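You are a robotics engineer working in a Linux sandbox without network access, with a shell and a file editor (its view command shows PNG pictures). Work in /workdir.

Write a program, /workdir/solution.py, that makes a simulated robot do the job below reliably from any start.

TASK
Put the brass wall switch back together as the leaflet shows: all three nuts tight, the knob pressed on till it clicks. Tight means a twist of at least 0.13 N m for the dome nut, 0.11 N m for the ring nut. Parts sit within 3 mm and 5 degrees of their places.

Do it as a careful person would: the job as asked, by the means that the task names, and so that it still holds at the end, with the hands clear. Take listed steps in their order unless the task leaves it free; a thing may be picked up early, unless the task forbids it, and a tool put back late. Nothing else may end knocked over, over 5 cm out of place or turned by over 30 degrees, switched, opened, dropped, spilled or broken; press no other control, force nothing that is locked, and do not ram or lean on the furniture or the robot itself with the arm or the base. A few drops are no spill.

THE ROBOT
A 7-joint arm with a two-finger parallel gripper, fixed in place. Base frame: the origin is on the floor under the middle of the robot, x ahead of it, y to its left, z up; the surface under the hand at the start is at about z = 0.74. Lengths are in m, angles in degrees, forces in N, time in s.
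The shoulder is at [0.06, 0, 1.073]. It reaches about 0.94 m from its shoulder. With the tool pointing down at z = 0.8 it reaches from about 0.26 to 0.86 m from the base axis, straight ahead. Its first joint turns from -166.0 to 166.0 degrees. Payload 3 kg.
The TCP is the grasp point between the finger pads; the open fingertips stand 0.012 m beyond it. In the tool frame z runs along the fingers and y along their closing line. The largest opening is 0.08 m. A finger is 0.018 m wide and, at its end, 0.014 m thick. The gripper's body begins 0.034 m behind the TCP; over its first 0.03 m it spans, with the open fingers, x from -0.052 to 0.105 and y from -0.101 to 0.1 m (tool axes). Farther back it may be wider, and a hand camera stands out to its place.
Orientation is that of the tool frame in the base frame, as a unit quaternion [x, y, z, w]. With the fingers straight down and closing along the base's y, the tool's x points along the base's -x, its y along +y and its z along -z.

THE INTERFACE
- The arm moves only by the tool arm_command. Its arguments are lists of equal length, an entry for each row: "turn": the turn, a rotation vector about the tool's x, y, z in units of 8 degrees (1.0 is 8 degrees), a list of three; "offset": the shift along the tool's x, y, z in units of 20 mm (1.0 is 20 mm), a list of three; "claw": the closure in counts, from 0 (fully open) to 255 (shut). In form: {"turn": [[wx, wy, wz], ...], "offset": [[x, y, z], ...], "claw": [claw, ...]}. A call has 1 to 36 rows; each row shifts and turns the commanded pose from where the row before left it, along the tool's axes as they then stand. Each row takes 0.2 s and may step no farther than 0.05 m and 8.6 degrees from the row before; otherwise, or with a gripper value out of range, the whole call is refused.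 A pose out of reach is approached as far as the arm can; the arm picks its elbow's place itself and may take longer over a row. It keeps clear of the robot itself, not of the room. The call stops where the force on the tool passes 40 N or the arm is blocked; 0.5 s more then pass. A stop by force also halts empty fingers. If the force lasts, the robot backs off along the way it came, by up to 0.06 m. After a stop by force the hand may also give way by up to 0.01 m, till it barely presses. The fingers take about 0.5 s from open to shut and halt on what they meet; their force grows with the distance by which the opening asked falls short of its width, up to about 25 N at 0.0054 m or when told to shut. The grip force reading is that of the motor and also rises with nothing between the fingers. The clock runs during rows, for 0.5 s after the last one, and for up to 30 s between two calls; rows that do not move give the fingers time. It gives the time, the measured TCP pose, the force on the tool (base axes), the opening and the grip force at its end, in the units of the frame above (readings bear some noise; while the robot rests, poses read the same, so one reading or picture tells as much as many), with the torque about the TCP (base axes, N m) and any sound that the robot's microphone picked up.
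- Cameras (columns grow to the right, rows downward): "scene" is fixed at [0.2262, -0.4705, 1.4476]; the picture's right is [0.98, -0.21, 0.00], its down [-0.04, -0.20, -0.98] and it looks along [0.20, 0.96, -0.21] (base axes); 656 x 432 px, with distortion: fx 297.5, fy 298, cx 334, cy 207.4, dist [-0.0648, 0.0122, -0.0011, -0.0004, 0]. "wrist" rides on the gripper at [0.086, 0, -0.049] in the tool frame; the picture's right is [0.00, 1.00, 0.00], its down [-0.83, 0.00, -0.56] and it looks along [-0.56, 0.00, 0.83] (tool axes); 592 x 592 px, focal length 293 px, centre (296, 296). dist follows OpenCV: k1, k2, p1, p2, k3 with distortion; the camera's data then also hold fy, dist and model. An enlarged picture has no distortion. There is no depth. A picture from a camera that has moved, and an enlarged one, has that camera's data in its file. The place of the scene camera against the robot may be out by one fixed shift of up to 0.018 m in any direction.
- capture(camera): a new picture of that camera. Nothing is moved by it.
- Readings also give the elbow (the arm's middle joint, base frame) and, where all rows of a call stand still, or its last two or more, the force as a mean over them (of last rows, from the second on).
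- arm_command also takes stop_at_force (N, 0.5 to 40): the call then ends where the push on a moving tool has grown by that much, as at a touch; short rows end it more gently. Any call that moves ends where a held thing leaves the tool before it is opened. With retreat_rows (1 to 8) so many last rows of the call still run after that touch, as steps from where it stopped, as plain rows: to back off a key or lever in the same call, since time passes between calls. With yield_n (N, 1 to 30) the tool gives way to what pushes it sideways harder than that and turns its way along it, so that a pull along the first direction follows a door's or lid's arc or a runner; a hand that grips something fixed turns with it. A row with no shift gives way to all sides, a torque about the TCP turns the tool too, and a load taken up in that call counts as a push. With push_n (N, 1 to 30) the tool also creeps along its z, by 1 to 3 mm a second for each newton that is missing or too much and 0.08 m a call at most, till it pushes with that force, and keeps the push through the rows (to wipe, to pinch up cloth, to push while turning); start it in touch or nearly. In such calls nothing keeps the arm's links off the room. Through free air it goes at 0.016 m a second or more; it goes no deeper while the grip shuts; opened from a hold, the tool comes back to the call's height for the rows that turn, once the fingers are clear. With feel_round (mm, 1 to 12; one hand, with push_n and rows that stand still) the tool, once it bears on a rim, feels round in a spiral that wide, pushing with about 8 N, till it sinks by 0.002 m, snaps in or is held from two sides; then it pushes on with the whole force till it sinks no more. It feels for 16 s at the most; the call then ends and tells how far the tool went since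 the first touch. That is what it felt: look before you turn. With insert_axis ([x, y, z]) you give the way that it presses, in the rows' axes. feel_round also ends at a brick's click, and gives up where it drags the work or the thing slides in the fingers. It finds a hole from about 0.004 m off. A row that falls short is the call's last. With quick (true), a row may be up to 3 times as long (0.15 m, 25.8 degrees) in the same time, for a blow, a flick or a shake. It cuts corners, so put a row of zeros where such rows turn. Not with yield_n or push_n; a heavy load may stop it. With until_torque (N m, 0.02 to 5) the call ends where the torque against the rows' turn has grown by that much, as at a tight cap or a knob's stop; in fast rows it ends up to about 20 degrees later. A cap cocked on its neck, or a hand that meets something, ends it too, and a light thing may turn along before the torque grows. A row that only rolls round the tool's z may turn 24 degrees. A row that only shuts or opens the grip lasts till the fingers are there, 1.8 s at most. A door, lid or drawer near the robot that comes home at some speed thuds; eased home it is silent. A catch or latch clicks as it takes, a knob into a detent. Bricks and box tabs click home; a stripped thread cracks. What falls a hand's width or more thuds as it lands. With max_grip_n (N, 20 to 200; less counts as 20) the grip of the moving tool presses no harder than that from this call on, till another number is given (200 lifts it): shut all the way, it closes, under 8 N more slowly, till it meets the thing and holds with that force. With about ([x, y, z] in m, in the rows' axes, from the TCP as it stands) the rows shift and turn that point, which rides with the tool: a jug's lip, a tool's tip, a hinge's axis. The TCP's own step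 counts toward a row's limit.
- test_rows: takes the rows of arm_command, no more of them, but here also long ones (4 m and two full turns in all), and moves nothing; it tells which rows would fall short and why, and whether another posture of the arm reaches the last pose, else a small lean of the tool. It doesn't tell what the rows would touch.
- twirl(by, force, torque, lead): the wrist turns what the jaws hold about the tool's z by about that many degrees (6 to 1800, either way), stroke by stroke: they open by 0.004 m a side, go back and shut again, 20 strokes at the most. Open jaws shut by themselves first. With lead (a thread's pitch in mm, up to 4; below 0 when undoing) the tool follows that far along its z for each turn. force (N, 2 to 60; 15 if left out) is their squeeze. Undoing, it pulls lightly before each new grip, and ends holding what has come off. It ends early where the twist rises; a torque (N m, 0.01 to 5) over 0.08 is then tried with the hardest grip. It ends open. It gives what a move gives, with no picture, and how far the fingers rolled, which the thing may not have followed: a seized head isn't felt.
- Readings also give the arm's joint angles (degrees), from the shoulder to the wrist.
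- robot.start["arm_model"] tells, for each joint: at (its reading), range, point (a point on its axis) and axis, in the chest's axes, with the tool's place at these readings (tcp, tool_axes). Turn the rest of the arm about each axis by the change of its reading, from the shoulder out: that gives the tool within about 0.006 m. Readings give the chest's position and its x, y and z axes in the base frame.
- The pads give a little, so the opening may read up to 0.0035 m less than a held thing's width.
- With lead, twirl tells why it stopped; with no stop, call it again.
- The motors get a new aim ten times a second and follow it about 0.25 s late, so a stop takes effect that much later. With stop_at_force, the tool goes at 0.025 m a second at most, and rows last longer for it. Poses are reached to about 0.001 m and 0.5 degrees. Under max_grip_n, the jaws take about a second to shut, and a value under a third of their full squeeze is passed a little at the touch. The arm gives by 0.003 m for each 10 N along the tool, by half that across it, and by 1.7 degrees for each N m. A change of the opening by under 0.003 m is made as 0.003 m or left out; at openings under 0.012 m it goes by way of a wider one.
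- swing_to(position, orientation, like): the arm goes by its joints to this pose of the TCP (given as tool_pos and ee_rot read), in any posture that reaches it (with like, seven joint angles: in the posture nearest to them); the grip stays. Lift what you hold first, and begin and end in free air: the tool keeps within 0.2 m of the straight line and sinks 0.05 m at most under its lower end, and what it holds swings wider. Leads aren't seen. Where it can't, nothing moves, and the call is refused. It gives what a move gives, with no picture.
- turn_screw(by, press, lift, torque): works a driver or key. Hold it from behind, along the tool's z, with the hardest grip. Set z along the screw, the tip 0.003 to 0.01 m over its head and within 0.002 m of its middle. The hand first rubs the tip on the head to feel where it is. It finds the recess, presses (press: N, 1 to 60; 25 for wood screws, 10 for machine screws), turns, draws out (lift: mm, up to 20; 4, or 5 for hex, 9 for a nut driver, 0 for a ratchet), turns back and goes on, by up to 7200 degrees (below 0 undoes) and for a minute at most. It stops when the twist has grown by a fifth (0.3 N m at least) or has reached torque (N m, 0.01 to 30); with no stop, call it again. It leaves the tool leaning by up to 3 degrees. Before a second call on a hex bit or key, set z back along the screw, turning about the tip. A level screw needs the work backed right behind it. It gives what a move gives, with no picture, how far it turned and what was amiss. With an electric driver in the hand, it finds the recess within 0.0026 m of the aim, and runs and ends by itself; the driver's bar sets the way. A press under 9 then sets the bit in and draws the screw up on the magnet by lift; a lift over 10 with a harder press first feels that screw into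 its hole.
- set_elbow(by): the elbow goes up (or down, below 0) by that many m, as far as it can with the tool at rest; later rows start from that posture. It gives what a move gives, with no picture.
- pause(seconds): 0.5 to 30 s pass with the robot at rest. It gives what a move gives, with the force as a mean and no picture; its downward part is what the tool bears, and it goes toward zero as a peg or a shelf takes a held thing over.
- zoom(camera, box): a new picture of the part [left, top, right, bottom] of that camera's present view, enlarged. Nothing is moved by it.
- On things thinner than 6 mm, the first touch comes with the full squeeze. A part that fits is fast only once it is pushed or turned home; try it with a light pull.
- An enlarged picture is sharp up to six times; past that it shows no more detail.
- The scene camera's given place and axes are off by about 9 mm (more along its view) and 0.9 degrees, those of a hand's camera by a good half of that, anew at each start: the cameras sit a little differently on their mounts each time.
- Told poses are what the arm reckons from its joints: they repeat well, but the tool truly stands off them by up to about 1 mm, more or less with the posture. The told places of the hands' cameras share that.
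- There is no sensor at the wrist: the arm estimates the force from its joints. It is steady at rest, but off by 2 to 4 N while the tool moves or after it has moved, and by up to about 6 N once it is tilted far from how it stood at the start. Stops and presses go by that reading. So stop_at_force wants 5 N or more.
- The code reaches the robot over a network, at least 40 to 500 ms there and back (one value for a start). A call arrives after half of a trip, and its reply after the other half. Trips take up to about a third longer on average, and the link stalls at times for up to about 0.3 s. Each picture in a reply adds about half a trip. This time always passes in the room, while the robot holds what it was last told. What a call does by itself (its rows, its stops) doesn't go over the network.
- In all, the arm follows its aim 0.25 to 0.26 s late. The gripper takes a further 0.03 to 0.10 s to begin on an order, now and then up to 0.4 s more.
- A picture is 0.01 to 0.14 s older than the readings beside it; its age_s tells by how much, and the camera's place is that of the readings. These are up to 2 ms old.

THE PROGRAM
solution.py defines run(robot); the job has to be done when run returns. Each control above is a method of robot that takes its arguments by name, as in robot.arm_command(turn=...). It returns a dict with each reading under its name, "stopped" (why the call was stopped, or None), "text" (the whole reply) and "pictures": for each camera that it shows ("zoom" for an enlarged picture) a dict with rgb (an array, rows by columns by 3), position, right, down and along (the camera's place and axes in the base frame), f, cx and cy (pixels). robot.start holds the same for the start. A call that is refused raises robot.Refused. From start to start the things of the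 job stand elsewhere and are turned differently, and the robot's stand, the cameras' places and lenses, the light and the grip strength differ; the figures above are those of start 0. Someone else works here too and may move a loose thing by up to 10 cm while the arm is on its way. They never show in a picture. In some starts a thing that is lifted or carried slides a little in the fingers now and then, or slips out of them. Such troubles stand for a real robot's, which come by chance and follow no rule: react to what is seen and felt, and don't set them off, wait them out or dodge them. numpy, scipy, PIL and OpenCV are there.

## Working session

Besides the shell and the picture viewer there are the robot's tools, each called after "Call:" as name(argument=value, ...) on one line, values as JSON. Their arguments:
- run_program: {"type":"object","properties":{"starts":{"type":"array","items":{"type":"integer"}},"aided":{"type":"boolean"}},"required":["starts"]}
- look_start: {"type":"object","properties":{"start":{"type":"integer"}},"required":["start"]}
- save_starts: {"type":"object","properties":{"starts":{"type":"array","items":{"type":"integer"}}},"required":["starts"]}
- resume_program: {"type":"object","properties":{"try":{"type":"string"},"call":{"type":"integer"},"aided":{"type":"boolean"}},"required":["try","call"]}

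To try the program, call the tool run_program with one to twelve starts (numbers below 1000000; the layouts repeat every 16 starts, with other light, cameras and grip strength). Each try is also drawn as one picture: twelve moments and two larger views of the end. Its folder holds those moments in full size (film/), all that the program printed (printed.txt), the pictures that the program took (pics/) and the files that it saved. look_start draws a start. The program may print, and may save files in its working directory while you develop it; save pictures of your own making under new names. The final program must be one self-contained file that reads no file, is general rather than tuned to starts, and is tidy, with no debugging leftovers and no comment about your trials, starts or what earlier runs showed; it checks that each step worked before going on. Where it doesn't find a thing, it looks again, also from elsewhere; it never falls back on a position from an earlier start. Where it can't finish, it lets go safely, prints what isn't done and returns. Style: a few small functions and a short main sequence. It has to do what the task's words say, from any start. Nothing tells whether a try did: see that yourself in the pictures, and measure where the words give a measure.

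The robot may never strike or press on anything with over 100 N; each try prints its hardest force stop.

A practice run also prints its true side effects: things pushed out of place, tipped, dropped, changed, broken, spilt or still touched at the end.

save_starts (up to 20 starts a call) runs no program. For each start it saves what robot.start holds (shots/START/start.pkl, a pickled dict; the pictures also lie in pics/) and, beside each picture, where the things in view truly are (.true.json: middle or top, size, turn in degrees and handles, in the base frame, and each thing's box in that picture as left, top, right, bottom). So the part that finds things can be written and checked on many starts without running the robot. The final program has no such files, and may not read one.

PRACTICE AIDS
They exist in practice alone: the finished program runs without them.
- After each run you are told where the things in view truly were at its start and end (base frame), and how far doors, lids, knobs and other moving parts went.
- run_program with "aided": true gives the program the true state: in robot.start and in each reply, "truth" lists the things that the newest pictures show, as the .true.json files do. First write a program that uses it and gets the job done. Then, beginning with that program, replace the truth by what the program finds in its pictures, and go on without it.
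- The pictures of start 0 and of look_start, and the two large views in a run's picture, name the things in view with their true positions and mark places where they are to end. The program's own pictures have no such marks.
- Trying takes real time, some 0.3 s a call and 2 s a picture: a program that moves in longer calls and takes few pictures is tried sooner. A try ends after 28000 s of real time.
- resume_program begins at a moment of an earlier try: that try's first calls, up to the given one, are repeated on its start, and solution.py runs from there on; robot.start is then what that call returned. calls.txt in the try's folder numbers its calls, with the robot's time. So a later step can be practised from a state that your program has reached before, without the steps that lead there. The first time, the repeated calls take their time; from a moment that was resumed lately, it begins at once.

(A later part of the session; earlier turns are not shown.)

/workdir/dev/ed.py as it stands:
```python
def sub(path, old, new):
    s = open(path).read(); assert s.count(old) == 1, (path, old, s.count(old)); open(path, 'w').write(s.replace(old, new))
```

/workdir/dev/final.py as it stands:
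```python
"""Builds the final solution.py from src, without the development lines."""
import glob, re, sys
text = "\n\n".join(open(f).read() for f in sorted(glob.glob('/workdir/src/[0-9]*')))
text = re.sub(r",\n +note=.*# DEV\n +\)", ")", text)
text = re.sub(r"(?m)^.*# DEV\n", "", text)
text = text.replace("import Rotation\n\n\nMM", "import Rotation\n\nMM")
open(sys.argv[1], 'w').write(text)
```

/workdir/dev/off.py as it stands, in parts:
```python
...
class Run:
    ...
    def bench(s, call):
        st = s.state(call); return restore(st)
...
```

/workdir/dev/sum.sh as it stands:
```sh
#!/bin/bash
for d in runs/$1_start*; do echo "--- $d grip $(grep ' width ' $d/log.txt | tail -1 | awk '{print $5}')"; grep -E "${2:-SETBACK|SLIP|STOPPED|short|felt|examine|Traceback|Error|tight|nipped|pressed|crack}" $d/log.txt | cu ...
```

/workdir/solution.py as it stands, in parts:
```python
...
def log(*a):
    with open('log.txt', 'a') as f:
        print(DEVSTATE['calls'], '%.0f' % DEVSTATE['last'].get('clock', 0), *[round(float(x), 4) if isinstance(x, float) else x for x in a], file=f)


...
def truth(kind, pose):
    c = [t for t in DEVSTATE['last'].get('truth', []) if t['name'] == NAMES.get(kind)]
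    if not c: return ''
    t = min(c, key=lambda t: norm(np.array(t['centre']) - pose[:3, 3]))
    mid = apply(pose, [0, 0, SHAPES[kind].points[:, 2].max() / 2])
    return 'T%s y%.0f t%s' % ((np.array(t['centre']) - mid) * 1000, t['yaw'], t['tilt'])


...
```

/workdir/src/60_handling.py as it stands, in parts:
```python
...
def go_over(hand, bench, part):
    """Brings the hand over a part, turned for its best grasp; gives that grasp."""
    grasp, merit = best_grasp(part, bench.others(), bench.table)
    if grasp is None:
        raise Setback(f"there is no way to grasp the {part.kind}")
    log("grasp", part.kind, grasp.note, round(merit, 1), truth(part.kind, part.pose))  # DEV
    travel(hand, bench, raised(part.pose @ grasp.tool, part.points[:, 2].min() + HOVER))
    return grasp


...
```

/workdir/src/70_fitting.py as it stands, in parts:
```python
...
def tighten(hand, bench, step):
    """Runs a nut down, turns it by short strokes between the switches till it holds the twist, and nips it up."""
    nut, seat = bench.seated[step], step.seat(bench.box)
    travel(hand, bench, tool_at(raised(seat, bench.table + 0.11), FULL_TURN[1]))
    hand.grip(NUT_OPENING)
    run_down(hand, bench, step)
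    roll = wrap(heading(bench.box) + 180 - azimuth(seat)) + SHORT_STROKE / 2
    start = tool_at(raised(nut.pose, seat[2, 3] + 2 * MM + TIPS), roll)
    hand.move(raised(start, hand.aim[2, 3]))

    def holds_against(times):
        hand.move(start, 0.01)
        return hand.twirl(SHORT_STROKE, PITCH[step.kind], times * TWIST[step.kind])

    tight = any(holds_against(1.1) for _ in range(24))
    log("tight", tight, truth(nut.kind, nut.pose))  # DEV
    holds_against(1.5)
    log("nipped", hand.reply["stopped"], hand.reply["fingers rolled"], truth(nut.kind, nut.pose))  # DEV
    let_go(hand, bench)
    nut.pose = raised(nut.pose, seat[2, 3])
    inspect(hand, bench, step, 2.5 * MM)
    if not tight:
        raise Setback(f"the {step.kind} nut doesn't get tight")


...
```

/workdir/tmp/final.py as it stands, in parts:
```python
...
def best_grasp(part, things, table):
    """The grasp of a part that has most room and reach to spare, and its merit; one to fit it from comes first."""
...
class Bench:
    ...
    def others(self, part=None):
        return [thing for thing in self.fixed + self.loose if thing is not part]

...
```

Call:
run_program(starts=[68,69,70,71,72,73,74,75,76,77,78,79])

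```text
start 68: the program ran to its end; ended at 1104 s after 457 calls; force stops 1, the hardest at 40 N; side effects: none; picture: runs/045_start68/film.png
truly, at the start (base frame, m): switch grid middle [0.397, 0.627, 0.744], turned 137.0 degrees; rocker switch middle [0.196, 0.535, 0.759], turned -61.0 degrees; rocker switch middle [0.51, 0.159, 0.759], turned 9.0 degrees; dimmer module middle [0.351, 0.35, 0.766], turned -141.0 degrees; pilot lamp middle [0.579, 0.465, 0.759], turned 70.0 degrees; brass cover plate middle [0.601, 0.178, 0.746], turned 138.0 degrees; dome nut middle [0.456, 0.19, 0.747], turned -87.0 degrees; dome nut middle [0.66, 0.277, 0.747], turned -114.0 degrees; ring nut middle [0.521, 0.3, 0.744], turned -107.0 degrees; dimmer knob middle [0.836, 0.161, 0.75], turned -20.0 degrees
truly, at the end (base frame, m): switch grid middle [0.523, 0.396, 0.787], turned -45.0 degrees; rocker switch middle [0.49, 0.429, 0.79], turned -45.0 degrees; rocker switch middle [0.512, 0.407, 0.79], turned 135.0 degrees; pilot lamp middle [0.556, 0.363, 0.79], turned 135.0 degrees; brass cover plate middle [0.523, 0.396, 0.797], turned -44.0 degrees; dome nut middle [0.577, 0.342, 0.811], turned 164.0 degrees; dome nut middle [0.47, 0.45, 0.811], turned 113.0 degrees; dimmer knob middle [0.534, 0.385, 0.816], turned 155.0 degrees; leaflet middle [0.692, 0.565, 0.873], turned -45.0 degrees
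The switch is together.

start 69: the program ran to its end; ended at 1412 s after 572 calls; force stops 0; side effects: none; picture: runs/045_start69/film.png
truly, at the start (base frame, m): switch grid middle [0.449, 0.706, 0.744], turned -59.0 degrees; rocker switch middle [0.375, 0.616, 0.759], turned -22.0 degrees; rocker switch middle [0.382, 0.404, 0.759], turned 154.0 degrees; dimmer module middle [0.614, 0.555, 0.766], turned -43.0 degrees; pilot lamp middle [0.48, 0.452, 0.759], turned 148.0 degrees; brass cover plate middle [0.841, 0.273, 0.746], turned -15.0 degrees; dome nut middle [0.557, 0.62, 0.747], turned 17.0 degrees; dome nut middle [0.706, 0.374, 0.747], turned -32.0 degrees; ring nut middle [0.765, 0.385, 0.744], turned 161.0 degrees; dimmer knob middle [0.76, 0.451, 0.75], turned -75.0 degrees
truly, at the end (base frame, m): switch grid middle [0.594, 0.467, 0.787], turned -45.0 degrees; rocker switch middle [0.561, 0.499, 0.79], turned 135.0 degrees; rocker switch middle [0.583, 0.478, 0.79], turned -45.0 degrees; pilot lamp middle [0.627, 0.434, 0.79], turned 135.0 degrees; brass cover plate middle [0.594, 0.466, 0.797], turned -45.0 degrees; dome nut middle [0.648, 0.413, 0.811], turned -132.0 degrees; dome nut middle [0.54, 0.52, 0.811], turned 161.0 degrees; dimmer knob middle [0.605, 0.456, 0.816], turned 69.0 degrees; leaflet middle [0.763, 0.635, 0.873], turned -45.0 degrees
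Setback: a part slipped out of the fingers
The switch is together.

start 70: the program ran to its end; ended at 1426 s after 511 calls; force stops 0; side effects: none; picture: runs/045_start70/film.png
truly, at the start (base frame, m): switch grid middle [0.397, 0.656, 0.744], turned -75.0 degrees; rocker switch middle [0.197, 0.636, 0.759], turned 96.0 degrees; rocker switch middle [0.461, 0.375, 0.759], turned 111.0 degrees; dimmer module middle [0.529, 0.565, 0.766], turned 137.0 degrees; pilot lamp middle [0.41, 0.426, 0.759], turned 62.0 degrees; brass cover plate middle [0.715, 0.313, 0.746], turned 48.0 degrees; dome nut middle [0.71, 0.193, 0.747], turned -68.0 degrees; ring nut middle [0.342, 0.46, 0.744], turned -10.0 degrees; dimmer knob middle [0.592, 0.329, 0.75], turned -122.0 degrees
truly, at the end (base frame, m): switch grid middle [0.523, 0.468, 0.787], turned -45.0 degrees; rocker switch middle [0.512, 0.478, 0.79], turned 135.0 degrees; rocker switch middle [0.49, 0.5, 0.79], turned 135.0 degrees; pilot lamp middle [0.556, 0.435, 0.79], turned 135.0 degrees; brass cover plate middle [0.523, 0.467, 0.797], turned -44.0 degrees; dome nut middle [0.469, 0.521, 0.811], turned -55.0 degrees; dome nut middle [0.577, 0.413, 0.811], turned 148.0 degrees; dimmer knob middle [0.534, 0.457, 0.816], turned -137.0 degrees; leaflet middle [0.692, 0.636, 0.873], turned -45.0 degrees
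Setback: the fingers closed on 0 mm instead of the plate
Setback: a part slipped out of the fingers
The switch is together.

start 71: the program ran to its end; ended at 1103 s after 436 calls; force stops 0; side effects: none; picture: runs/045_start71/film.png
truly, at the start (base frame, m): switch grid middle [0.216, 0.585, 0.744], turned -64.0 degrees; rocker switch middle [0.393, 0.462, 0.759], turned 49.0 degrees; rocker switch middle [0.476, 0.309, 0.759], turned 93.0 degrees; dimmer module middle [0.464, 0.391, 0.766], turned 144.0 degrees; pilot lamp middle [0.672, 0.416, 0.759], turned 36.0 degrees; brass cover plate middle [0.718, 0.237, 0.746], turned -38.0 degrees; dome nut middle [0.577, 0.266, 0.747], turned 105.0 degrees; dome nut middle [0.403, 0.317, 0.747], turned 165.0 degrees; ring nut middle [0.467, 0.244, 0.744], turned 94.0 degrees; dimmer knob middle [0.55, 0.552, 0.75], turned 135.0 degrees
truly, at the end (base frame, m): switch grid middle [0.488, 0.502, 0.787], turned -45.0 degrees; rocker switch middle [0.455, 0.535, 0.79], turned 135.0 degrees; rocker switch middle [0.476, 0.513, 0.79], turned 134.0 degrees; pilot lamp middle [0.52, 0.469, 0.79], turned 135.0 degrees; brass cover plate middle [0.488, 0.502, 0.797], turned -45.0 degrees; dome nut middle [0.542, 0.448, 0.811], turned 6.0 degrees; dome nut middle [0.434, 0.556, 0.811], turned 85.0 degrees; dimmer knob middle [0.499, 0.492, 0.816], turned -116.0 degrees; leaflet middle [0.638, 0.683, 0.873], turned -44.0 degrees
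The switch is together.

start 72: the program ran to its end; ended at 1042 s after 431 calls; force stops 0; side effects: none; picture: runs/045_start72/film.png
truly, at the start (base frame, m): switch grid middle [0.401, 0.753, 0.744], turned -84.0 degrees; rocker switch middle [0.314, 0.64, 0.759], turned -8.0 degrees; rocker switch middle [0.391, 0.492, 0.759], turned 27.0 degrees; dimmer module middle [0.465, 0.443, 0.766], turned 6.0 degrees; pilot lamp middle [0.51, 0.597, 0.759], turned -58.0 degrees; brass cover plate middle [0.758, 0.278, 0.746], turned -101.0 degrees; dome nut middle [0.681, 0.519, 0.747], turned -135.0 degrees; dome nut middle [0.472, 0.367, 0.747], turned 43.0 degrees; ring nut middle [0.577, 0.352, 0.744], turned 89.0 degrees; dimmer knob middle [0.558, 0.276, 0.75], turned 103.0 degrees
truly, at the end (base frame, m): switch grid middle [0.594, 0.467, 0.787], turned -45.0 degrees; rocker switch middle [0.583, 0.478, 0.79], turned 135.0 degrees; rocker switch middle [0.561, 0.5, 0.79], turned 135.0 degrees; pilot lamp middle [0.626, 0.434, 0.79], turned -45.0 degrees; brass cover plate middle [0.594, 0.467, 0.797], turned -45.0 degrees; dome nut middle [0.648, 0.413, 0.811], turned 121.0 degrees; dome nut middle [0.54, 0.52, 0.811], turned -46.0 degrees; dimmer knob middle [0.605, 0.457, 0.816], turned -83.0 degrees; leaflet middle [0.763, 0.635, 0.873], turned -45.0 degrees
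The switch is together.

start 73: the program ran to its end; ended at 1467 s after 599 calls; force stops 0; side effects: none; picture: runs/045_start73/film.png
truly, at the start (base frame, m): switch grid middle [0.395, 0.668, 0.744], turned 27.0 degrees; rocker switch middle [0.221, 0.666, 0.759], turned 124.0 degrees; rocker switch middle [0.41, 0.394, 0.759], turned 163.0 degrees; dimmer module middle [0.268, 0.539, 0.766], turned 48.0 degrees; pilot lamp middle [0.455, 0.589, 0.759], turned 9.0 degrees; brass cover plate middle [0.7, 0.142, 0.746], turned -41.0 degrees; dome nut middle [0.562, 0.525, 0.747], turned 160.0 degrees; dome nut middle [0.544, 0.316, 0.747], turned -109.0 degrees; ring nut middle [0.411, 0.292, 0.744], turned -1.0 degrees; dimmer knob middle [0.785, 0.326, 0.75], turned -54.0 degrees
truly, at the end (base frame, m): switch grid middle [0.558, 0.432, 0.787], turned 135.0 degrees; rocker switch middle [0.525, 0.465, 0.79], turned 135.0 degrees; rocker switch middle [0.547, 0.443, 0.79], turned -45.0 degrees; pilot lamp middle [0.591, 0.399, 0.79], turned 134.0 degrees; brass cover plate middle [0.558, 0.432, 0.797], turned -45.0 degrees; dome nut middle [0.612, 0.378, 0.811], turned 54.0 degrees; dome nut middle [0.505, 0.485, 0.811], turned 70.0 degrees; dimmer knob middle [0.569, 0.421, 0.816], turned 120.0 degrees; leaflet middle [0.727, 0.6, 0.873], turned -45.0 degrees
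Setback: the hand met something on its way to the plate
Setback: a part slipped out of the fingers
Setback: a part slipped out of the fingers
Setback: the fingers closed on 14 mm instead of the dome
The switch is together.

start 74: the program ran to its end; ended at 1041 s after 430 calls; force stops 0; side effects: none; picture: runs/045_start74/film.png
truly, at the start (base frame, m): switch grid middle [0.479, 0.631, 0.744], turned -49.0 degrees; rocker switch middle [0.464, 0.458, 0.759], turned -158.0 degrees; rocker switch middle [0.35, 0.461, 0.759], turned 86.0 degrees; dimmer module middle [0.74, 0.426, 0.766], turned 9.0 degrees; pilot lamp middle [0.416, 0.409, 0.759], turned -144.0 degrees; brass cover plate middle [0.867, 0.193, 0.746], turned 137.0 degrees; dome nut middle [0.633, 0.275, 0.747], turned 38.0 degrees; dome nut middle [0.751, 0.274, 0.747], turned 25.0 degrees; ring nut middle [0.545, 0.392, 0.744], turned -111.0 degrees; dimmer knob middle [0.697, 0.234, 0.75], turned 152.0 degrees
truly, at the end (base frame, m): switch grid middle [0.63, 0.432, 0.787], turned -45.0 degrees; rocker switch middle [0.597, 0.464, 0.79], turned -45.0 degrees; rocker switch middle [0.619, 0.442, 0.79], turned 135.0 degrees; pilot lamp middle [0.662, 0.399, 0.79], turned -45.0 degrees; brass cover plate middle [0.629, 0.432, 0.797], turned -44.0 degrees; dome nut middle [0.683, 0.378, 0.811], turned -157.0 degrees; dome nut middle [0.575, 0.485, 0.811], turned -111.0 degrees; dimmer knob middle [0.641, 0.421, 0.816], turned -37.0 degrees; leaflet middle [0.798, 0.6, 0.873], turned -45.0 degrees
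The switch is together.

start 75: the program ran to its end; ended at 1127 s after 470 calls; force stops 0; side effects: none; picture: runs/045_start75/film.png
truly, at the start (base frame, m): switch grid middle [0.411, 0.687, 0.744], turned 37.0 degrees; rocker switch middle [0.531, 0.684, 0.759], turned -105.0 degrees; rocker switch middle [0.488, 0.529, 0.759], turned -55.0 degrees; dimmer module middle [0.636, 0.609, 0.766], turned -151.0 degrees; pilot lamp middle [0.244, 0.684, 0.759], turned 26.0 degrees; brass cover plate middle [0.84, 0.355, 0.746], turned 118.0 degrees; dome nut middle [0.45, 0.592, 0.747], turned -133.0 degrees; dome nut middle [0.754, 0.237, 0.747], turned -8.0 degrees; ring nut middle [0.564, 0.343, 0.744], turned 97.0 degrees; dimmer knob middle [0.451, 0.45, 0.75], turned -105.0 degrees
truly, at the end (base frame, m): switch grid middle [0.594, 0.538, 0.787], turned 135.0 degrees; rocker switch middle [0.561, 0.571, 0.79], turned -45.0 degrees; rocker switch middle [0.583, 0.548, 0.79], turned -45.0 degrees; pilot lamp middle [0.627, 0.505, 0.79], turned 134.0 degrees; brass cover plate middle [0.594, 0.537, 0.797], turned -45.0 degrees; dome nut middle [0.54, 0.591, 0.811], turned -40.0 degrees; dome nut middle [0.648, 0.484, 0.811], turned -109.0 degrees; dimmer knob middle [0.605, 0.527, 0.816], turned 76.0 degrees; leaflet middle [0.763, 0.706, 0.873], turned -45.0 degrees
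The switch is together.

start 76: the program ran to its end; ended at 1817 s after 739 calls; force stops 0; side effects: none; picture: runs/045_start76/film.png
truly, at the start (base frame, m): switch grid middle [0.231, 0.68, 0.744], turned 37.0 degrees; rocker switch middle [0.341, 0.575, 0.759], turned -63.0 degrees; rocker switch middle [0.294, 0.36, 0.759], turned -161.0 degrees; dimmer module middle [0.405, 0.387, 0.766], turned 112.0 degrees; pilot lamp middle [0.562, 0.282, 0.759], turned -60.0 degrees; brass cover plate middle [0.756, 0.284, 0.746], turned 174.0 degrees; dome nut middle [0.575, 0.103, 0.747], turned -65.0 degrees; dimmer knob middle [0.545, 0.15, 0.75], turned -125.0 degrees
truly, at the end (base frame, m): switch grid middle [0.488, 0.432, 0.787], turned 135.0 degrees; rocker switch middle [0.455, 0.465, 0.79], turned -45.0 degrees; rocker switch middle [0.477, 0.443, 0.79], turned 135.0 degrees; pilot lamp middle [0.52, 0.398, 0.79], turned -45.0 degrees; brass cover plate middle [0.487, 0.432, 0.797], turned -45.0 degrees; dome nut middle [0.434, 0.485, 0.811], turned 81.0 degrees; dome nut middle [0.542, 0.378, 0.811], turned -145.0 degrees; dimmer knob middle [0.499, 0.421, 0.816], turned -171.0 degrees; leaflet middle [0.59, 0.622, 0.873], turned -43.0 degrees
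Setback: a part slipped out of the fingers
Setback: a part slipped out of the fingers
Setback: a part slipped out of the fingers
Setback: a part slipped out of the fingers
Setback: a part slipped out of the fingers
The switch is together.

start 77: the program ran to its end; ended at 1327 s after 491 calls; force stops 0; side effects: none; picture: runs/045_start77/film.png
truly, at the start (base frame, m): switch grid middle [0.264, 0.753, 0.744], turned 131.0 degrees; rocker switch middle [0.425, 0.599, 0.759], turned 106.0 degrees; rocker switch middle [0.465, 0.19, 0.759], turned 32.0 degrees; dimmer module middle [0.168, 0.536, 0.766], turned -179.0 degrees; pilot lamp middle [0.394, 0.374, 0.759], turned -24.0 degrees; brass cover plate middle [0.642, 0.231, 0.746], turned 134.0 degrees; dome nut middle [0.441, 0.348, 0.747], turned -155.0 degrees; dome nut middle [0.531, 0.122, 0.747], turned -1.0 degrees; ring nut middle [0.428, 0.249, 0.744], turned 49.0 degrees; dimmer knob middle [0.547, 0.376, 0.75], turned -145.0 degrees
truly, at the end (base frame, m): switch grid middle [0.453, 0.467, 0.787], turned -46.0 degrees; rocker switch middle [0.441, 0.478, 0.79], turned -45.0 degrees; rocker switch middle [0.419, 0.5, 0.79], turned 135.0 degrees; pilot lamp middle [0.485, 0.434, 0.79], turned 135.0 degrees; brass cover plate middle [0.452, 0.467, 0.797], turned -45.0 degrees; dome nut middle [0.506, 0.413, 0.811], turned 19.0 degrees; dome nut middle [0.399, 0.52, 0.811], turned -82.0 degrees; dimmer knob middle [0.463, 0.456, 0.816], turned 37.0 degrees; leaflet middle [0.621, 0.627, 0.873], turned -44.0 degrees
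Setback: the fingers closed on 0 mm instead of the grid
The switch is together.

start 78: the program ran to its end; ended at 1060 s after 415 calls; force stops 0; side effects: none; picture: runs/045_start78/film.png
truly, at the start (base frame, m): switch grid middle [0.419, 0.706, 0.744], turned 142.0 degrees; rocker switch middle [0.264, 0.62, 0.759], turned 67.0 degrees; rocker switch middle [0.387, 0.548, 0.759], turned 44.0 degrees; dimmer module middle [0.442, 0.473, 0.766], turned 104.0 degrees; pilot lamp middle [0.613, 0.217, 0.759], turned -40.0 degrees; brass cover plate middle [0.726, 0.33, 0.746], turned 122.0 degrees; dome nut middle [0.558, 0.361, 0.747], turned -10.0 degrees; dome nut middle [0.563, 0.28, 0.747], turned 38.0 degrees; ring nut middle [0.48, 0.41, 0.744], turned -158.0 degrees; dimmer knob middle [0.465, 0.334, 0.75], turned -157.0 degrees
truly, at the end (base frame, m): switch grid middle [0.558, 0.503, 0.787], turned 135.0 degrees; rocker switch middle [0.547, 0.513, 0.79], turned 134.0 degrees; rocker switch middle [0.525, 0.535, 0.79], turned 135.0 degrees; pilot lamp middle [0.591, 0.47, 0.79], turned 135.0 degrees; brass cover plate middle [0.558, 0.502, 0.797], turned -45.0 degrees; dome nut middle [0.505, 0.556, 0.811], turned 174.0 degrees; dome nut middle [0.612, 0.449, 0.811], turned -61.0 degrees; dimmer knob middle [0.569, 0.492, 0.816], turned 21.0 degrees; leaflet middle [0.707, 0.678, 0.873], turned -47.0 degrees
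The switch is together.

start 79: the program ran to its end; ended at 1258 s after 492 calls; force stops 0; side effects: none; picture: runs/045_start79/film.png
truly, at the start (base frame, m): switch grid middle [0.317, 0.642, 0.744], turned -18.0 degrees; rocker switch middle [0.412, 0.771, 0.759], turned 160.0 degrees; rocker switch middle [0.455, 0.414, 0.759], turned 180.0 degrees; dimmer module middle [0.66, 0.526, 0.766], turned 141.0 degrees; pilot lamp middle [0.596, 0.222, 0.759], turned -14.0 degrees; brass cover plate middle [0.717, 0.345, 0.746], turned 62.0 degrees; dome nut middle [0.606, 0.407, 0.747], turned -95.0 degrees; dome nut middle [0.401, 0.517, 0.747], turned 122.0 degrees; ring nut middle [0.54, 0.294, 0.744], turned -8.0 degrees; dimmer knob middle [0.473, 0.495, 0.75], turned -102.0 degrees
truly, at the end (base frame, m): switch grid middle [0.523, 0.538, 0.787], turned 134.0 degrees; rocker switch middle [0.512, 0.549, 0.79], turned -46.0 degrees; rocker switch middle [0.49, 0.571, 0.79], turned -45.0 degrees; pilot lamp middle [0.555, 0.505, 0.79], turned 134.0 degrees; brass cover plate middle [0.523, 0.538, 0.797], turned -44.0 degrees; dome nut middle [0.577, 0.484, 0.811], turned 49.0 degrees; dome nut middle [0.469, 0.591, 0.811], turned -4.0 degrees; dimmer knob middle [0.534, 0.527, 0.816], turned 7.0 degrees; leaflet middle [0.692, 0.706, 0.873], turned -45.0 degrees
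Setback: the fingers closed on 0 mm instead of the rocker
The switch is together.
```

```bash
cd /workdir; dev/sum.sh 045 'SETBACK|SLIP|STOPPED|EXTRA .*(reach|crack)|nipped|tight|felt| edge [0-9]+ [1-9]' 150 | sed -e 's/stopped in row//' -e 's/; the commanded pose.*//' | awk '/^---/{printf "\n%s\n",$0;next}{printf "%s | ",$0}' | cut -c1-1500
```

```text
--- runs/045_start68 grip 36.1
73 169 edge 3 3 | 95 209 edge 9 9 | 117 249 edge 6 6 | 156 317 edge 3 3 | 206 417 STOPPED  1: the force on the tool passed its limit at 40 N (the readings are from after the stop) | 218 444 edge 3 3 | 278 646 tight True  | 280 659 nipped TW 2.0  | 340 820 tight True  | 342 833 nipped TW 2.0  | 356 857 edge 11 11 | 402 998 tight True  | 404 1012 nipped TW 16.0  | 
--- runs/045_start69 grip 22.5
68 172 edge 3 3 | 99 235 felt [-1.  -0.4 -1.8  0.3 -0.5 -0.2]   | 114 260 edge 11 11 | 195 418 edge 3 3 | 242 525 felt [ 3.   0.3  0.1  0.   0.4 -0.4]   | 335 791 tight True  | 337 805 nipped TW 2.0  | 354 836 STOPPED  5: the held thing left the tool | 354 836 SLIP at [139.3 -58.3  78.9] | 354 836 SETBACK a part slipped out of the fingers | 392 927 edge 2 2 | 438 1070 tight True  | 440 1085 nipped None 50.0  | 516 1285 tight True  | 518 1302 nipped None 50.0  | 558 1386 felt [ 0.7  0.3  0.5 -0.1  0.  -0.2]   | 
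--- runs/045_start70 grip 34.1
110 278 edge 1 1 | 191 456 SETBACK the fingers closed on 0 mm instead of the plate | 230 565 STOPPED  6: the held thing left the tool | 230 565 SLIP at [329.2  39.6 100.8] | 230 565 SETBACK a part slipped out of the fingers | 289 717 edge 3 3 | 349 940 tight True  | 351 954 nipped TW 2.0  | 365 981 edge 3 3 | 411 1139 tight True  | 413 1152 nipped TW 2.0  | 472 1333 tight True  | 474 1347 nipped TW 2.0  | 497 1396 felt [ 0.  -0.   0.4  0.  -0.2 -0.2]   | 
--- runs/045_start71 grip 26.2
67 166 edge 3 3 | 110 244 edge 5 5 | 149 316 edge 1 1 | 179 387 felt [ 2.   1.1 -0.1  0.   0.2  1.1]   | 214 456 edge 11 11 | 275 665 tight True  | 277 678 nipped TW 2.0  | 291 703 edge 11 11 | 338 846 tight True  | 340 860 nipped TW 2.0  | 400 1027 tight True  | 402 1039 nipped TW 2.0  | 
--- runs/045_start72 grip 23.7
86 207 edge 2 8 | 108 246 edge 2 2 | 202 429 felt [ 2.6  0.4  3.1  0.4 -0.4 -1. ]   | 272 627 tight True  | 274 639 nipped TW 2.0  | 288 662 edge 3 6 | 332 793 tight True  | 334 807 nipped TW 21.0  | 393 964 tight True  | 395 976 nipped TW 11.0  | 409 1000 edge 7 7 | 418 1018 felt [ 0.8  0.   0.7 -0.2 -0.2  0. ]   | 
--- runs/045_start73 grip 31.0
80 197 felt [ 1.4 -0.6  2.   0.4 -0.3  0.4]   | 94 220 edge 3 3 | 116 260 edge 3 3 | 158 340 SETBACK the hand met something on its way to the plate | 182 404 edge 5 5 | 204 443 edge 10 12 | 207 451 STOPPED  15: the held thing left the tool | 207 451 SLIP at [-51.4 -63.7  96.4] | 207 451 SETBACK a part slipped out of the fingers | 256 553 edge 3 3 | 316 756 tight True  | 318 769 nipped TW 2.0  | 377 930 tight True  | 379 944 nipped TW 22.0  | 396 979 STOPPED  4: the held thing left the tool | 396 979 SLIP at [-140.2  -89.7   61.9] | 396 979 SETBACK a part slipped out of the fingers | 446 1102 SETBACK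 the fingers closed on 14 mm instead of the dome | 544 1358 tight True  | 546 1372 nipped TW 17.0  | 586 1443 felt [ 0.1  0.1  0.6  0.4  0.  -0.3]   | 
--- runs/045_start74 grip 42.8
92 207 edge 9 9 | 152 326 edge 8 8 | 284 656 tight True  | 286 669 nipped TW 2.0  | 339 810 tight True  | 341 823 nipped TW 2.0  | 393 962 tight True  | 395 975 nipped TW 17.0  | 
--- runs/045_start75 grip 28.9
106 238 edge 3 3 | 145 310 edge 3 3 | 188 386 edge 5 5 | 197 407 felt [-0.  -0.8  0.4 -0.3 -0.2 -0.2]   | 249 512 edge 7 7 | 304 689 tight True  | 306 702 nipped TW 2.0  | 365 868 tight True  | 367 882 nipped TW 21.0  | 432 1054 tight True  | 434 1062 nipped None 50.0  | 448 1086 edge 4 7 | 
--- runs/045_start76 grip 30.7
69 176 STOPPED  4: the held thing left the tool | 69 176 SLIP at [-357.2   -5.5   81. ] | 69 176 SETBACK a part slipped out of the fingers | 142 342 edge 10 10 | 181 412 edge 5 5 | 188 422 STOPPED  11: the held thing left the tool | 188 422 SLIP at [16.5  0.5 94.3] | 188 422 SETBACK a part slipped out of the fingers | 381 940 tight True  | 383 953 nipped TW 2.0  | 399 980 STOPPED  3: the held thing left the tool | 399 980 SLIP at [-139.5  -66.2   83.3] | 399 980 SETBACK a part slipped out of the fingers | 482 1170 edge 8 8 | 528 1311 tight True  | 530 1324 nipped TW 11.0  | 589 1488 tight True  | 591 1501 nipped TW 2.0  | 605 1526 edge 7 7 | 607 1529 STOPPED  5: the held thing left the tool | 607 1529 SLIP at [238.5 -90.7  90.5] | 607 1529 SETBACK a part slipped out of the fingers | 684 1704 STOPPED  15: the held thing left the tool | 684 1704 SLIP at [115.6 -28.8 101.6] | 684 1704 SETBACK a part slipped out of the fingers | 726 1792 felt [-0.6  0.1  0.8 -0.  -0.1 -0.1]   | 
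--- runs/045_start77 grip 26.6
49 138 SETBACK the fingers closed on 0 mm instead of the grid | 113 308 edge 10 10 | 173 438 edge 6 6 | 254 613 edge 8 8 | 310 802 tight True  | 312 816 nipped TW 12.0  | 326 843 edge 10 10 | 373 998 tight True  | 375 1013 nipped None 50.0  | 435 1191 tight True  | 437 1206 nipped TW 21.0  | 477 1295 felt [-0.7  0.1  0.9  0.1  0.3 -0.1]   | 
--- runs/045_start78 grip 35.2
93 213 edge 2 2 | 102 232 felt [ 0.6  0.3 -0.  -0.  -0.7 -0.4]   | 154 326 edge 7 7 | 197 414 edge 2 2 | 257 622 tight True  | 259 636 nipped TW 2.0  | 316 795 tight True  | 318 809 nipped TW 2.0  | 332 834 edge 6 6 | 378 978 tight True  | 380 991 nipped TW 2.0  | 394 1016 edge 10 10 | 
--- runs/045_start79 grip 25.2
70 167 SETBACK the fingers closed on 0 mm instead of the rocker | 108 297 edge 8 8 | 208 488 edge 8 8 | 251 574 edge 7 7 | 312 782 tight True  | 314 795 nipped TW 12.0  | 373 959 tight True  | 375 972 nipped TW 12.0  | 434 1134 tight True  | 436 1143 nipped None 50.0  | 469 1215 edge 1 1 | 479 1233 felt [ 0.4 -0.2  0.7 -0.1  0.1  0.1]   | 
```

View /workdir/runs/045_start76/film.png

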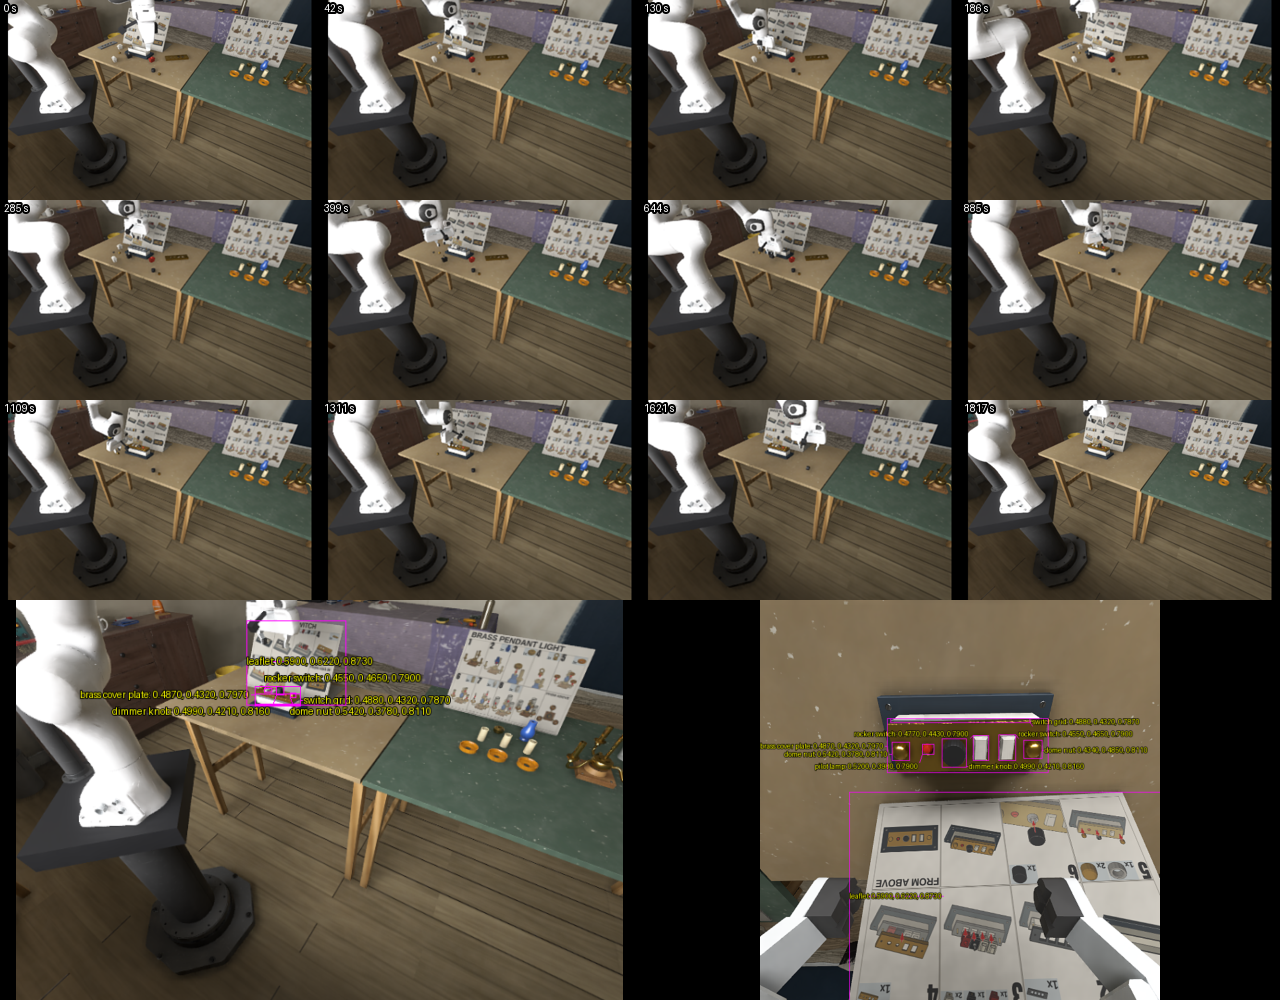

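```bash
cd /workdir && cp solution.py tmp/sol_045_dev.py && python - <<'E'
exec(open('dev/ed.py').read())
sub('src/70_fitting.py', '''    tight = any(holds_against(1.1) for _ in range(24))
    log("tight", tight, truth(nut.kind, nut.pose))  # DEV
    holds_against(1.5)
''', '''    tight = any(holds_against(1.1) and (holds_against(1.5) or holds_against(1.1)) for _ in range(24))
    log("tight", tight, truth(nut.kind, nut.pose))  # DEV
''')
sub('src/70_fitting.py', '''till it holds the twist, and nips it up."""''', '''till it holds the twist, and nips it up.
    Where the nut doesn't hold against the nip, the twist is tried once more."""''')
sub('src/60_handling.py', 'grasp, merit = best_grasp(part, bench.others(), bench.table)\n    if grasp is None', 'grasp, _ = best_grasp(part, bench.others(), bench.table)\n    if grasp is None')
sub('src/60_handling.py', 'grasp.note, round(merit, 1), truth', 'grasp.note, round(_, 1), truth')
E
python dev/final.py tmp/final.py && wc tmp/final.py && awk 'length>125{print FILENAME": "FNR": "length}' tmp/final.py | wc -l; awk '{print length}' tmp/final.py | sort -n | tail -5; python - <<'E'
import ast,builtins,collections
src=open('/workdir/tmp/final.py').read(); t=ast.parse(src)
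loads=collections.Counter(n.id for n in ast.walk(t) if isinstance(n,ast.Name) and isinstance(n.ctx,ast.Load))
attrs=collections.Counter(n.attr for n in ast.walk(t) if isinstance(n,ast.Attribute) and isinstance(n.ctx,ast.Load))
top=set()
for n in t.body:
    if isinstance(n,(ast.FunctionDef,ast.ClassDef)): top.add(n.name)
    elif isinstance(n,ast.Assign):
        for x in ast.walk(n):
            if isinstance(x,ast.Name) and isinstance(x.ctx,ast.Store): top.add(x.id)
    elif isinstance(n,(ast.Import,ast.ImportFrom)): top|={a.asname or a.name for a in n.names}
print('unused top',[n for n in top if not loads[n]])
for c in t.body:
    if isinstance(c,ast.ClassDef): print(c.name,[f.name for f in c.body if isinstance(f,ast.FunctionDef) and not attrs[f.name] and f.name[0]!='_'])
for f in ast.walk(t):
    if isinstance(f,ast.FunctionDef):
        st={n.id for n in ast.walk(f) if isinstance(n,ast.Name) and isinstance(n.ctx,ast.Store)}|{a.arg for a in ast.walk(f) if isinstance(a,ast.arg)}
        ld={n.id for n in ast.walk(f) if isinstance(n,ast.Name) and isinstance(n.ctx,ast.Load)}
        if st-ld-{'_','self'}: print('unused in',f.name,st-ld-{'_','self'})
for f in t.body:
    if isinstance(f,(ast.FunctionDef,ast.ClassDef)):
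        st={n.id for n in ast.walk(f) if isinstance(n,ast.Name) and isinstance(n.ctx,ast.Store)}|{a.arg for a in ast.walk(f) if isinstance(a,ast.arg)}|{n.name for n in ast.walk(f) if isinstance(n,(ast.FunctionDef,ast.ExceptHandler))}
        ld={n.id for n in ast.walk(f) if isinstance(n,ast.Name) and isinstance(n.ctx,ast.Load)}
        if ld-st-top-set(dir(builtins)): print('undefined in',f.name,ld-st-top-set(dir(builtins)))
print(sum(isinstance(f,ast.FunctionDef) for f in ast.walk(t)),'functions; longest',sorted(((f.end_lineno-f.lineno+1,f.name) for f in ast.walk(t) if isinstance(f,ast.FunctionDef)),reverse=True)[:8])
E
grep -n "note\|DEV\|log(" tmp/final.py; awk 'length>125{print FNR": "$0}' tmp/final.py
```

```text
 1351  8371 63573 tmp/final.py
15
132
134
134
140
141
unused top ['run']
Shape []
Step []
Thing []
View []
Ground []
Setback []
Hand []
Grasp []
Bench []
unused in match {'row'}
138 functions; longest [(30, 'fit'), (27, 'colour_spots'), (26, 'pick_up'), (23, 'survey'), (21, 'tighten'), (21, 'calibrate'), (20, 'contour'), (17, 'set_down')]
361:    return np.log(cv2.remap(view.tones, pixels.astype(np.float32), None, cv2.INTER_LINEAR, borderMode=cv2.BORDER_REPLICATE))
366:    off = tones - np.log(tint)
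367:    return np.exp(-(off.mean(-1) / 0.35) ** 2 - off.var(-1) / np.log(tint).var() * 3)
310:         profile += cv2.remap(view.tones, spots.astype(np.float32), None, cv2.INTER_LINEAR, borderMode=cv2.BORDER_REPLICATE) / 3
481:         pose = sweep(shape, pose, views, 4 * MM + size / 7, np.arange(-30, 31, 3 if size < 0.1 else 1.5), cell, pose @ middle @ plane)
559:         pose = shift(*start[:3, 3] + way * share) @ turn(z=roll * share) @ shift(*-start[:3, 3]) @ start @ turn(*lean * share)
752:     points, lies = points_of(thing for thing in things if thing is not part), tilt(part.pose) > 35 and part.kind not in STRIPS
788:     guesses = [sweep(shape, shift(z=rise * MM) @ guess, [view], 0.03, (-3, -1.5, 0, 1.5, 3), 2 * MM) for rise in range(-18, 19, 9)]
789:     pose, share = max((settle(shape, pose, [view], (10, 10, 15, 1, 1, 5), 4 * MM) for pose in guesses), key=lambda pair: pair[1])
800:     places = apply(outward(bearing), lattice(np.arange(0.45, 0.9, 0.006), np.arange(-spread, spread, 0.006), 0).reshape(-1, 3))
808:         likeness = (alike(blue - np.median(table, 1, keepdims=True), COLOURS["box"][1]).mean(1) * view.contains(pixels[1]).mean(1)
857:     views = list(box_views(hand, box, [(-0.17, -0.04, 0.28, -90), (0, -0.06, 0.28, 0), (0.17, -0.04, 0.28, 90), (0, 0, 0.28, 180)]))
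935:             pose, share, colour = max((pose, share, colour), (*pin_down(kind, spot, views), likeness), key=lambda entry: entry[1] * entry[2])
991:         moves = np.vstack([np.outer(np.arange(1.2, 9, 0.4), (0, 0, -MM)), np.outer(np.arange(-1.6, 1.7, 0.4), tool[:3, 0] * MM)])
1026:     ways = [[shift(*bench.box[:3, :3] @ (slant * depth, depth, 0)) @ hand.aim for depth in depths] for slant in (0, -0.5, 0.5, -1, 1)]
1027:     way = max((list(takewhile(lambda pose: clearance(pose, blocks, points) > 4 * MM and slack(pose) > 0.01, way)) for way in ways), key=len)
1079:     spots, here = lattice(np.arange(-0.32, 0.33, 0.02), np.arange(-0.17, -0.04, 0.02), 0).reshape(-1, 3), inv(bench.box) @ hand.pose
1232:     part.pose, share = settle(part.shape, part.pose, views, (1, 1, 2) + ((0.01,) * 3 if part.kind in ROUND else (2,) * 3), 2 * MM)
```

```bash
cd /workdir && for f in src/[0-9]*; do awk -v f=$f 'length>120 && !/# DEV/{print f":"FNR": "$0}' $f; done
```

```text
src/20_parts.py:35:     "dome": Shape().turned((17.7, 0), (17.7, 8.5), (17, 10.2), (15.5, 11.7), (13, 13), (9.6, 14.1), (5.6, 14.8), (1.2, 15))
src/20_parts.py:37:     "ring": Shape().turned((17.5, 0), (17.5, 8)).marks(circle(17.3, 8), circle(10.8, 8), circle(17, 0), circle(10.8, 0)),
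src/30_vision.py:51:     along = np.interp(np.arange(spacing / 2, lengths.sum(), spacing), np.r_[0, lengths.cumsum()], np.arange(len(edges) + 1))
src/30_vision.py:69:         profile += cv2.remap(view.tones, spots.astype(np.float32), None, cv2.INTER_LINEAR, borderMode=cv2.BORDER_REPLICATE) / 3
src/35_search.py:2:     return np.log(cv2.remap(view.tones, pixels.astype(np.float32), None, cv2.INTER_LINEAR, borderMode=cv2.BORDER_REPLICATE))
src/35_search.py:58:                 row += np.einsum("ijk,ik->j", cv2.remap(edges, pixels.astype(np.float32), None, cv2.INTER_LINEAR), wanted)
src/37_fallen.py:26:         yield match(shape, [shift(*place[:3, 3]) @ turn(z=angle) @ lay(shape, lie) for angle in angles], moves, views, cell)
src/37_fallen.py:34:         pose = sweep(shape, pose, views, 4 * MM + size / 7, np.arange(-30, 31, 3 if size < 0.1 else 1.5), cell, pose @ middle @ plane)
src/37_fallen.py:47:     return pose, share * min(shown / 0.6, 1) - 0.1 * np.clip((points[:, 2] - ground.under(points)).min() / MM - 1.5, 0, 3)
src/40_hand.py:63:         pose = shift(*start[:3, 3] + way * share) @ turn(z=roll * share) @ shift(*-start[:3, 3]) @ start @ turn(*lean * share)
src/40_hand.py:96:                                             claw=[round(255 * (1 - min(width / OPEN, 1))) for width in openings], **guard)
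src/45_room.py:115:     points, lies = points_of(thing for thing in things if thing is not part), tilt(part.pose) > 35 and part.kind not in STRIPS
src/50_bench.py:32:     guesses = [sweep(shape, shift(z=rise * MM) @ guess, [view], 0.03, (-3, -1.5, 0, 1.5, 3), 2 * MM) for rise in range(-18, 19, 9)]
src/50_bench.py:33:     pose, share = max((settle(shape, pose, [view], (10, 10, 15, 1, 1, 5), 4 * MM) for pose in guesses), key=lambda pair: pair[1])
src/50_bench.py:45:     places = apply(outward(bearing), lattice(np.arange(0.45, 0.9, 0.006), np.arange(-spread, spread, 0.006), 0).reshape(-1, 3))
src/50_bench.py:53:         likeness = (alike(blue - np.median(table, 1, keepdims=True), COLOURS["box"][1]).mean(1) * view.contains(pixels[1]).mean(1)
src/50_bench.py:104:     views = list(box_views(hand, box, [(-0.17, -0.04, 0.28, -90), (0, -0.06, 0.28, 0), (0.17, -0.04, 0.28, 90), (0, 0, 0.28, 180)]))
src/55_survey.py:63:             pose, share, colour = max((pose, share, colour), (*pin_down(kind, spot, views), likeness), key=lambda entry: entry[1] * entry[2])
src/55_survey.py:79:     stations = [(-0.25, -0.06, -90), (0, -0.09, 0), (-0.25, -0.06, 90), (0, 0, 180), (0.25, -0.06, 90), (0.25, -0.06, -90)]
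src/60_handling.py:22:         moves = np.vstack([np.outer(np.arange(1.2, 9, 0.4), (0, 0, -MM)), np.outer(np.arange(-1.6, 1.7, 0.4), tool[:3, 0] * MM)])
src/60_handling.py:23:         swings = [tool @ turn(y=angle) @ inv(tool) @ held.pose for angle in (range(-8, 9) if held.kind in STRIPS else [0])]
src/60_handling.py:61:     ways = [[shift(*bench.box[:3, :3] @ (slant * depth, depth, 0)) @ hand.aim for depth in depths] for slant in (0, -0.5, 0.5, -1, 1)]
src/60_handling.py:62:     way = max((list(takewhile(lambda pose: clearance(pose, blocks, points) > 4 * MM and slack(pose) > 0.01, way)) for way in ways), key=len)
src/60_handling.py:117:     spots, here = lattice(np.arange(-0.32, 0.33, 0.02), np.arange(-0.17, -0.04, 0.02), 0).reshape(-1, 3), inv(bench.box) @ hand.pose
src/60_handling.py:161:                     key=lambda other: (bench.merit(other, bench.others()) > -np.inf, bench.merit(part, bench.others(other))))
src/70_fitting.py:26:         return upright(pose @ turn(z=180 * (abs(wrap(heading(pose) - heading(seat))) > 90)), seat[2, 3]) @ shift(step.x * MM)
src/70_fitting.py:59:     poses = [nut @ shift(z=-sink * share) @ turn(z=-sweep * share) @ inv(nut) @ hand.aim for share in np.linspace(0, 1, 36)]
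src/70_fitting.py:82:     part.pose, share = settle(part.shape, part.pose, views, (1, 1, 2) + ((0.01,) * 3 if part.kind in ROUND else (2,) * 3), 2 * MM)
```

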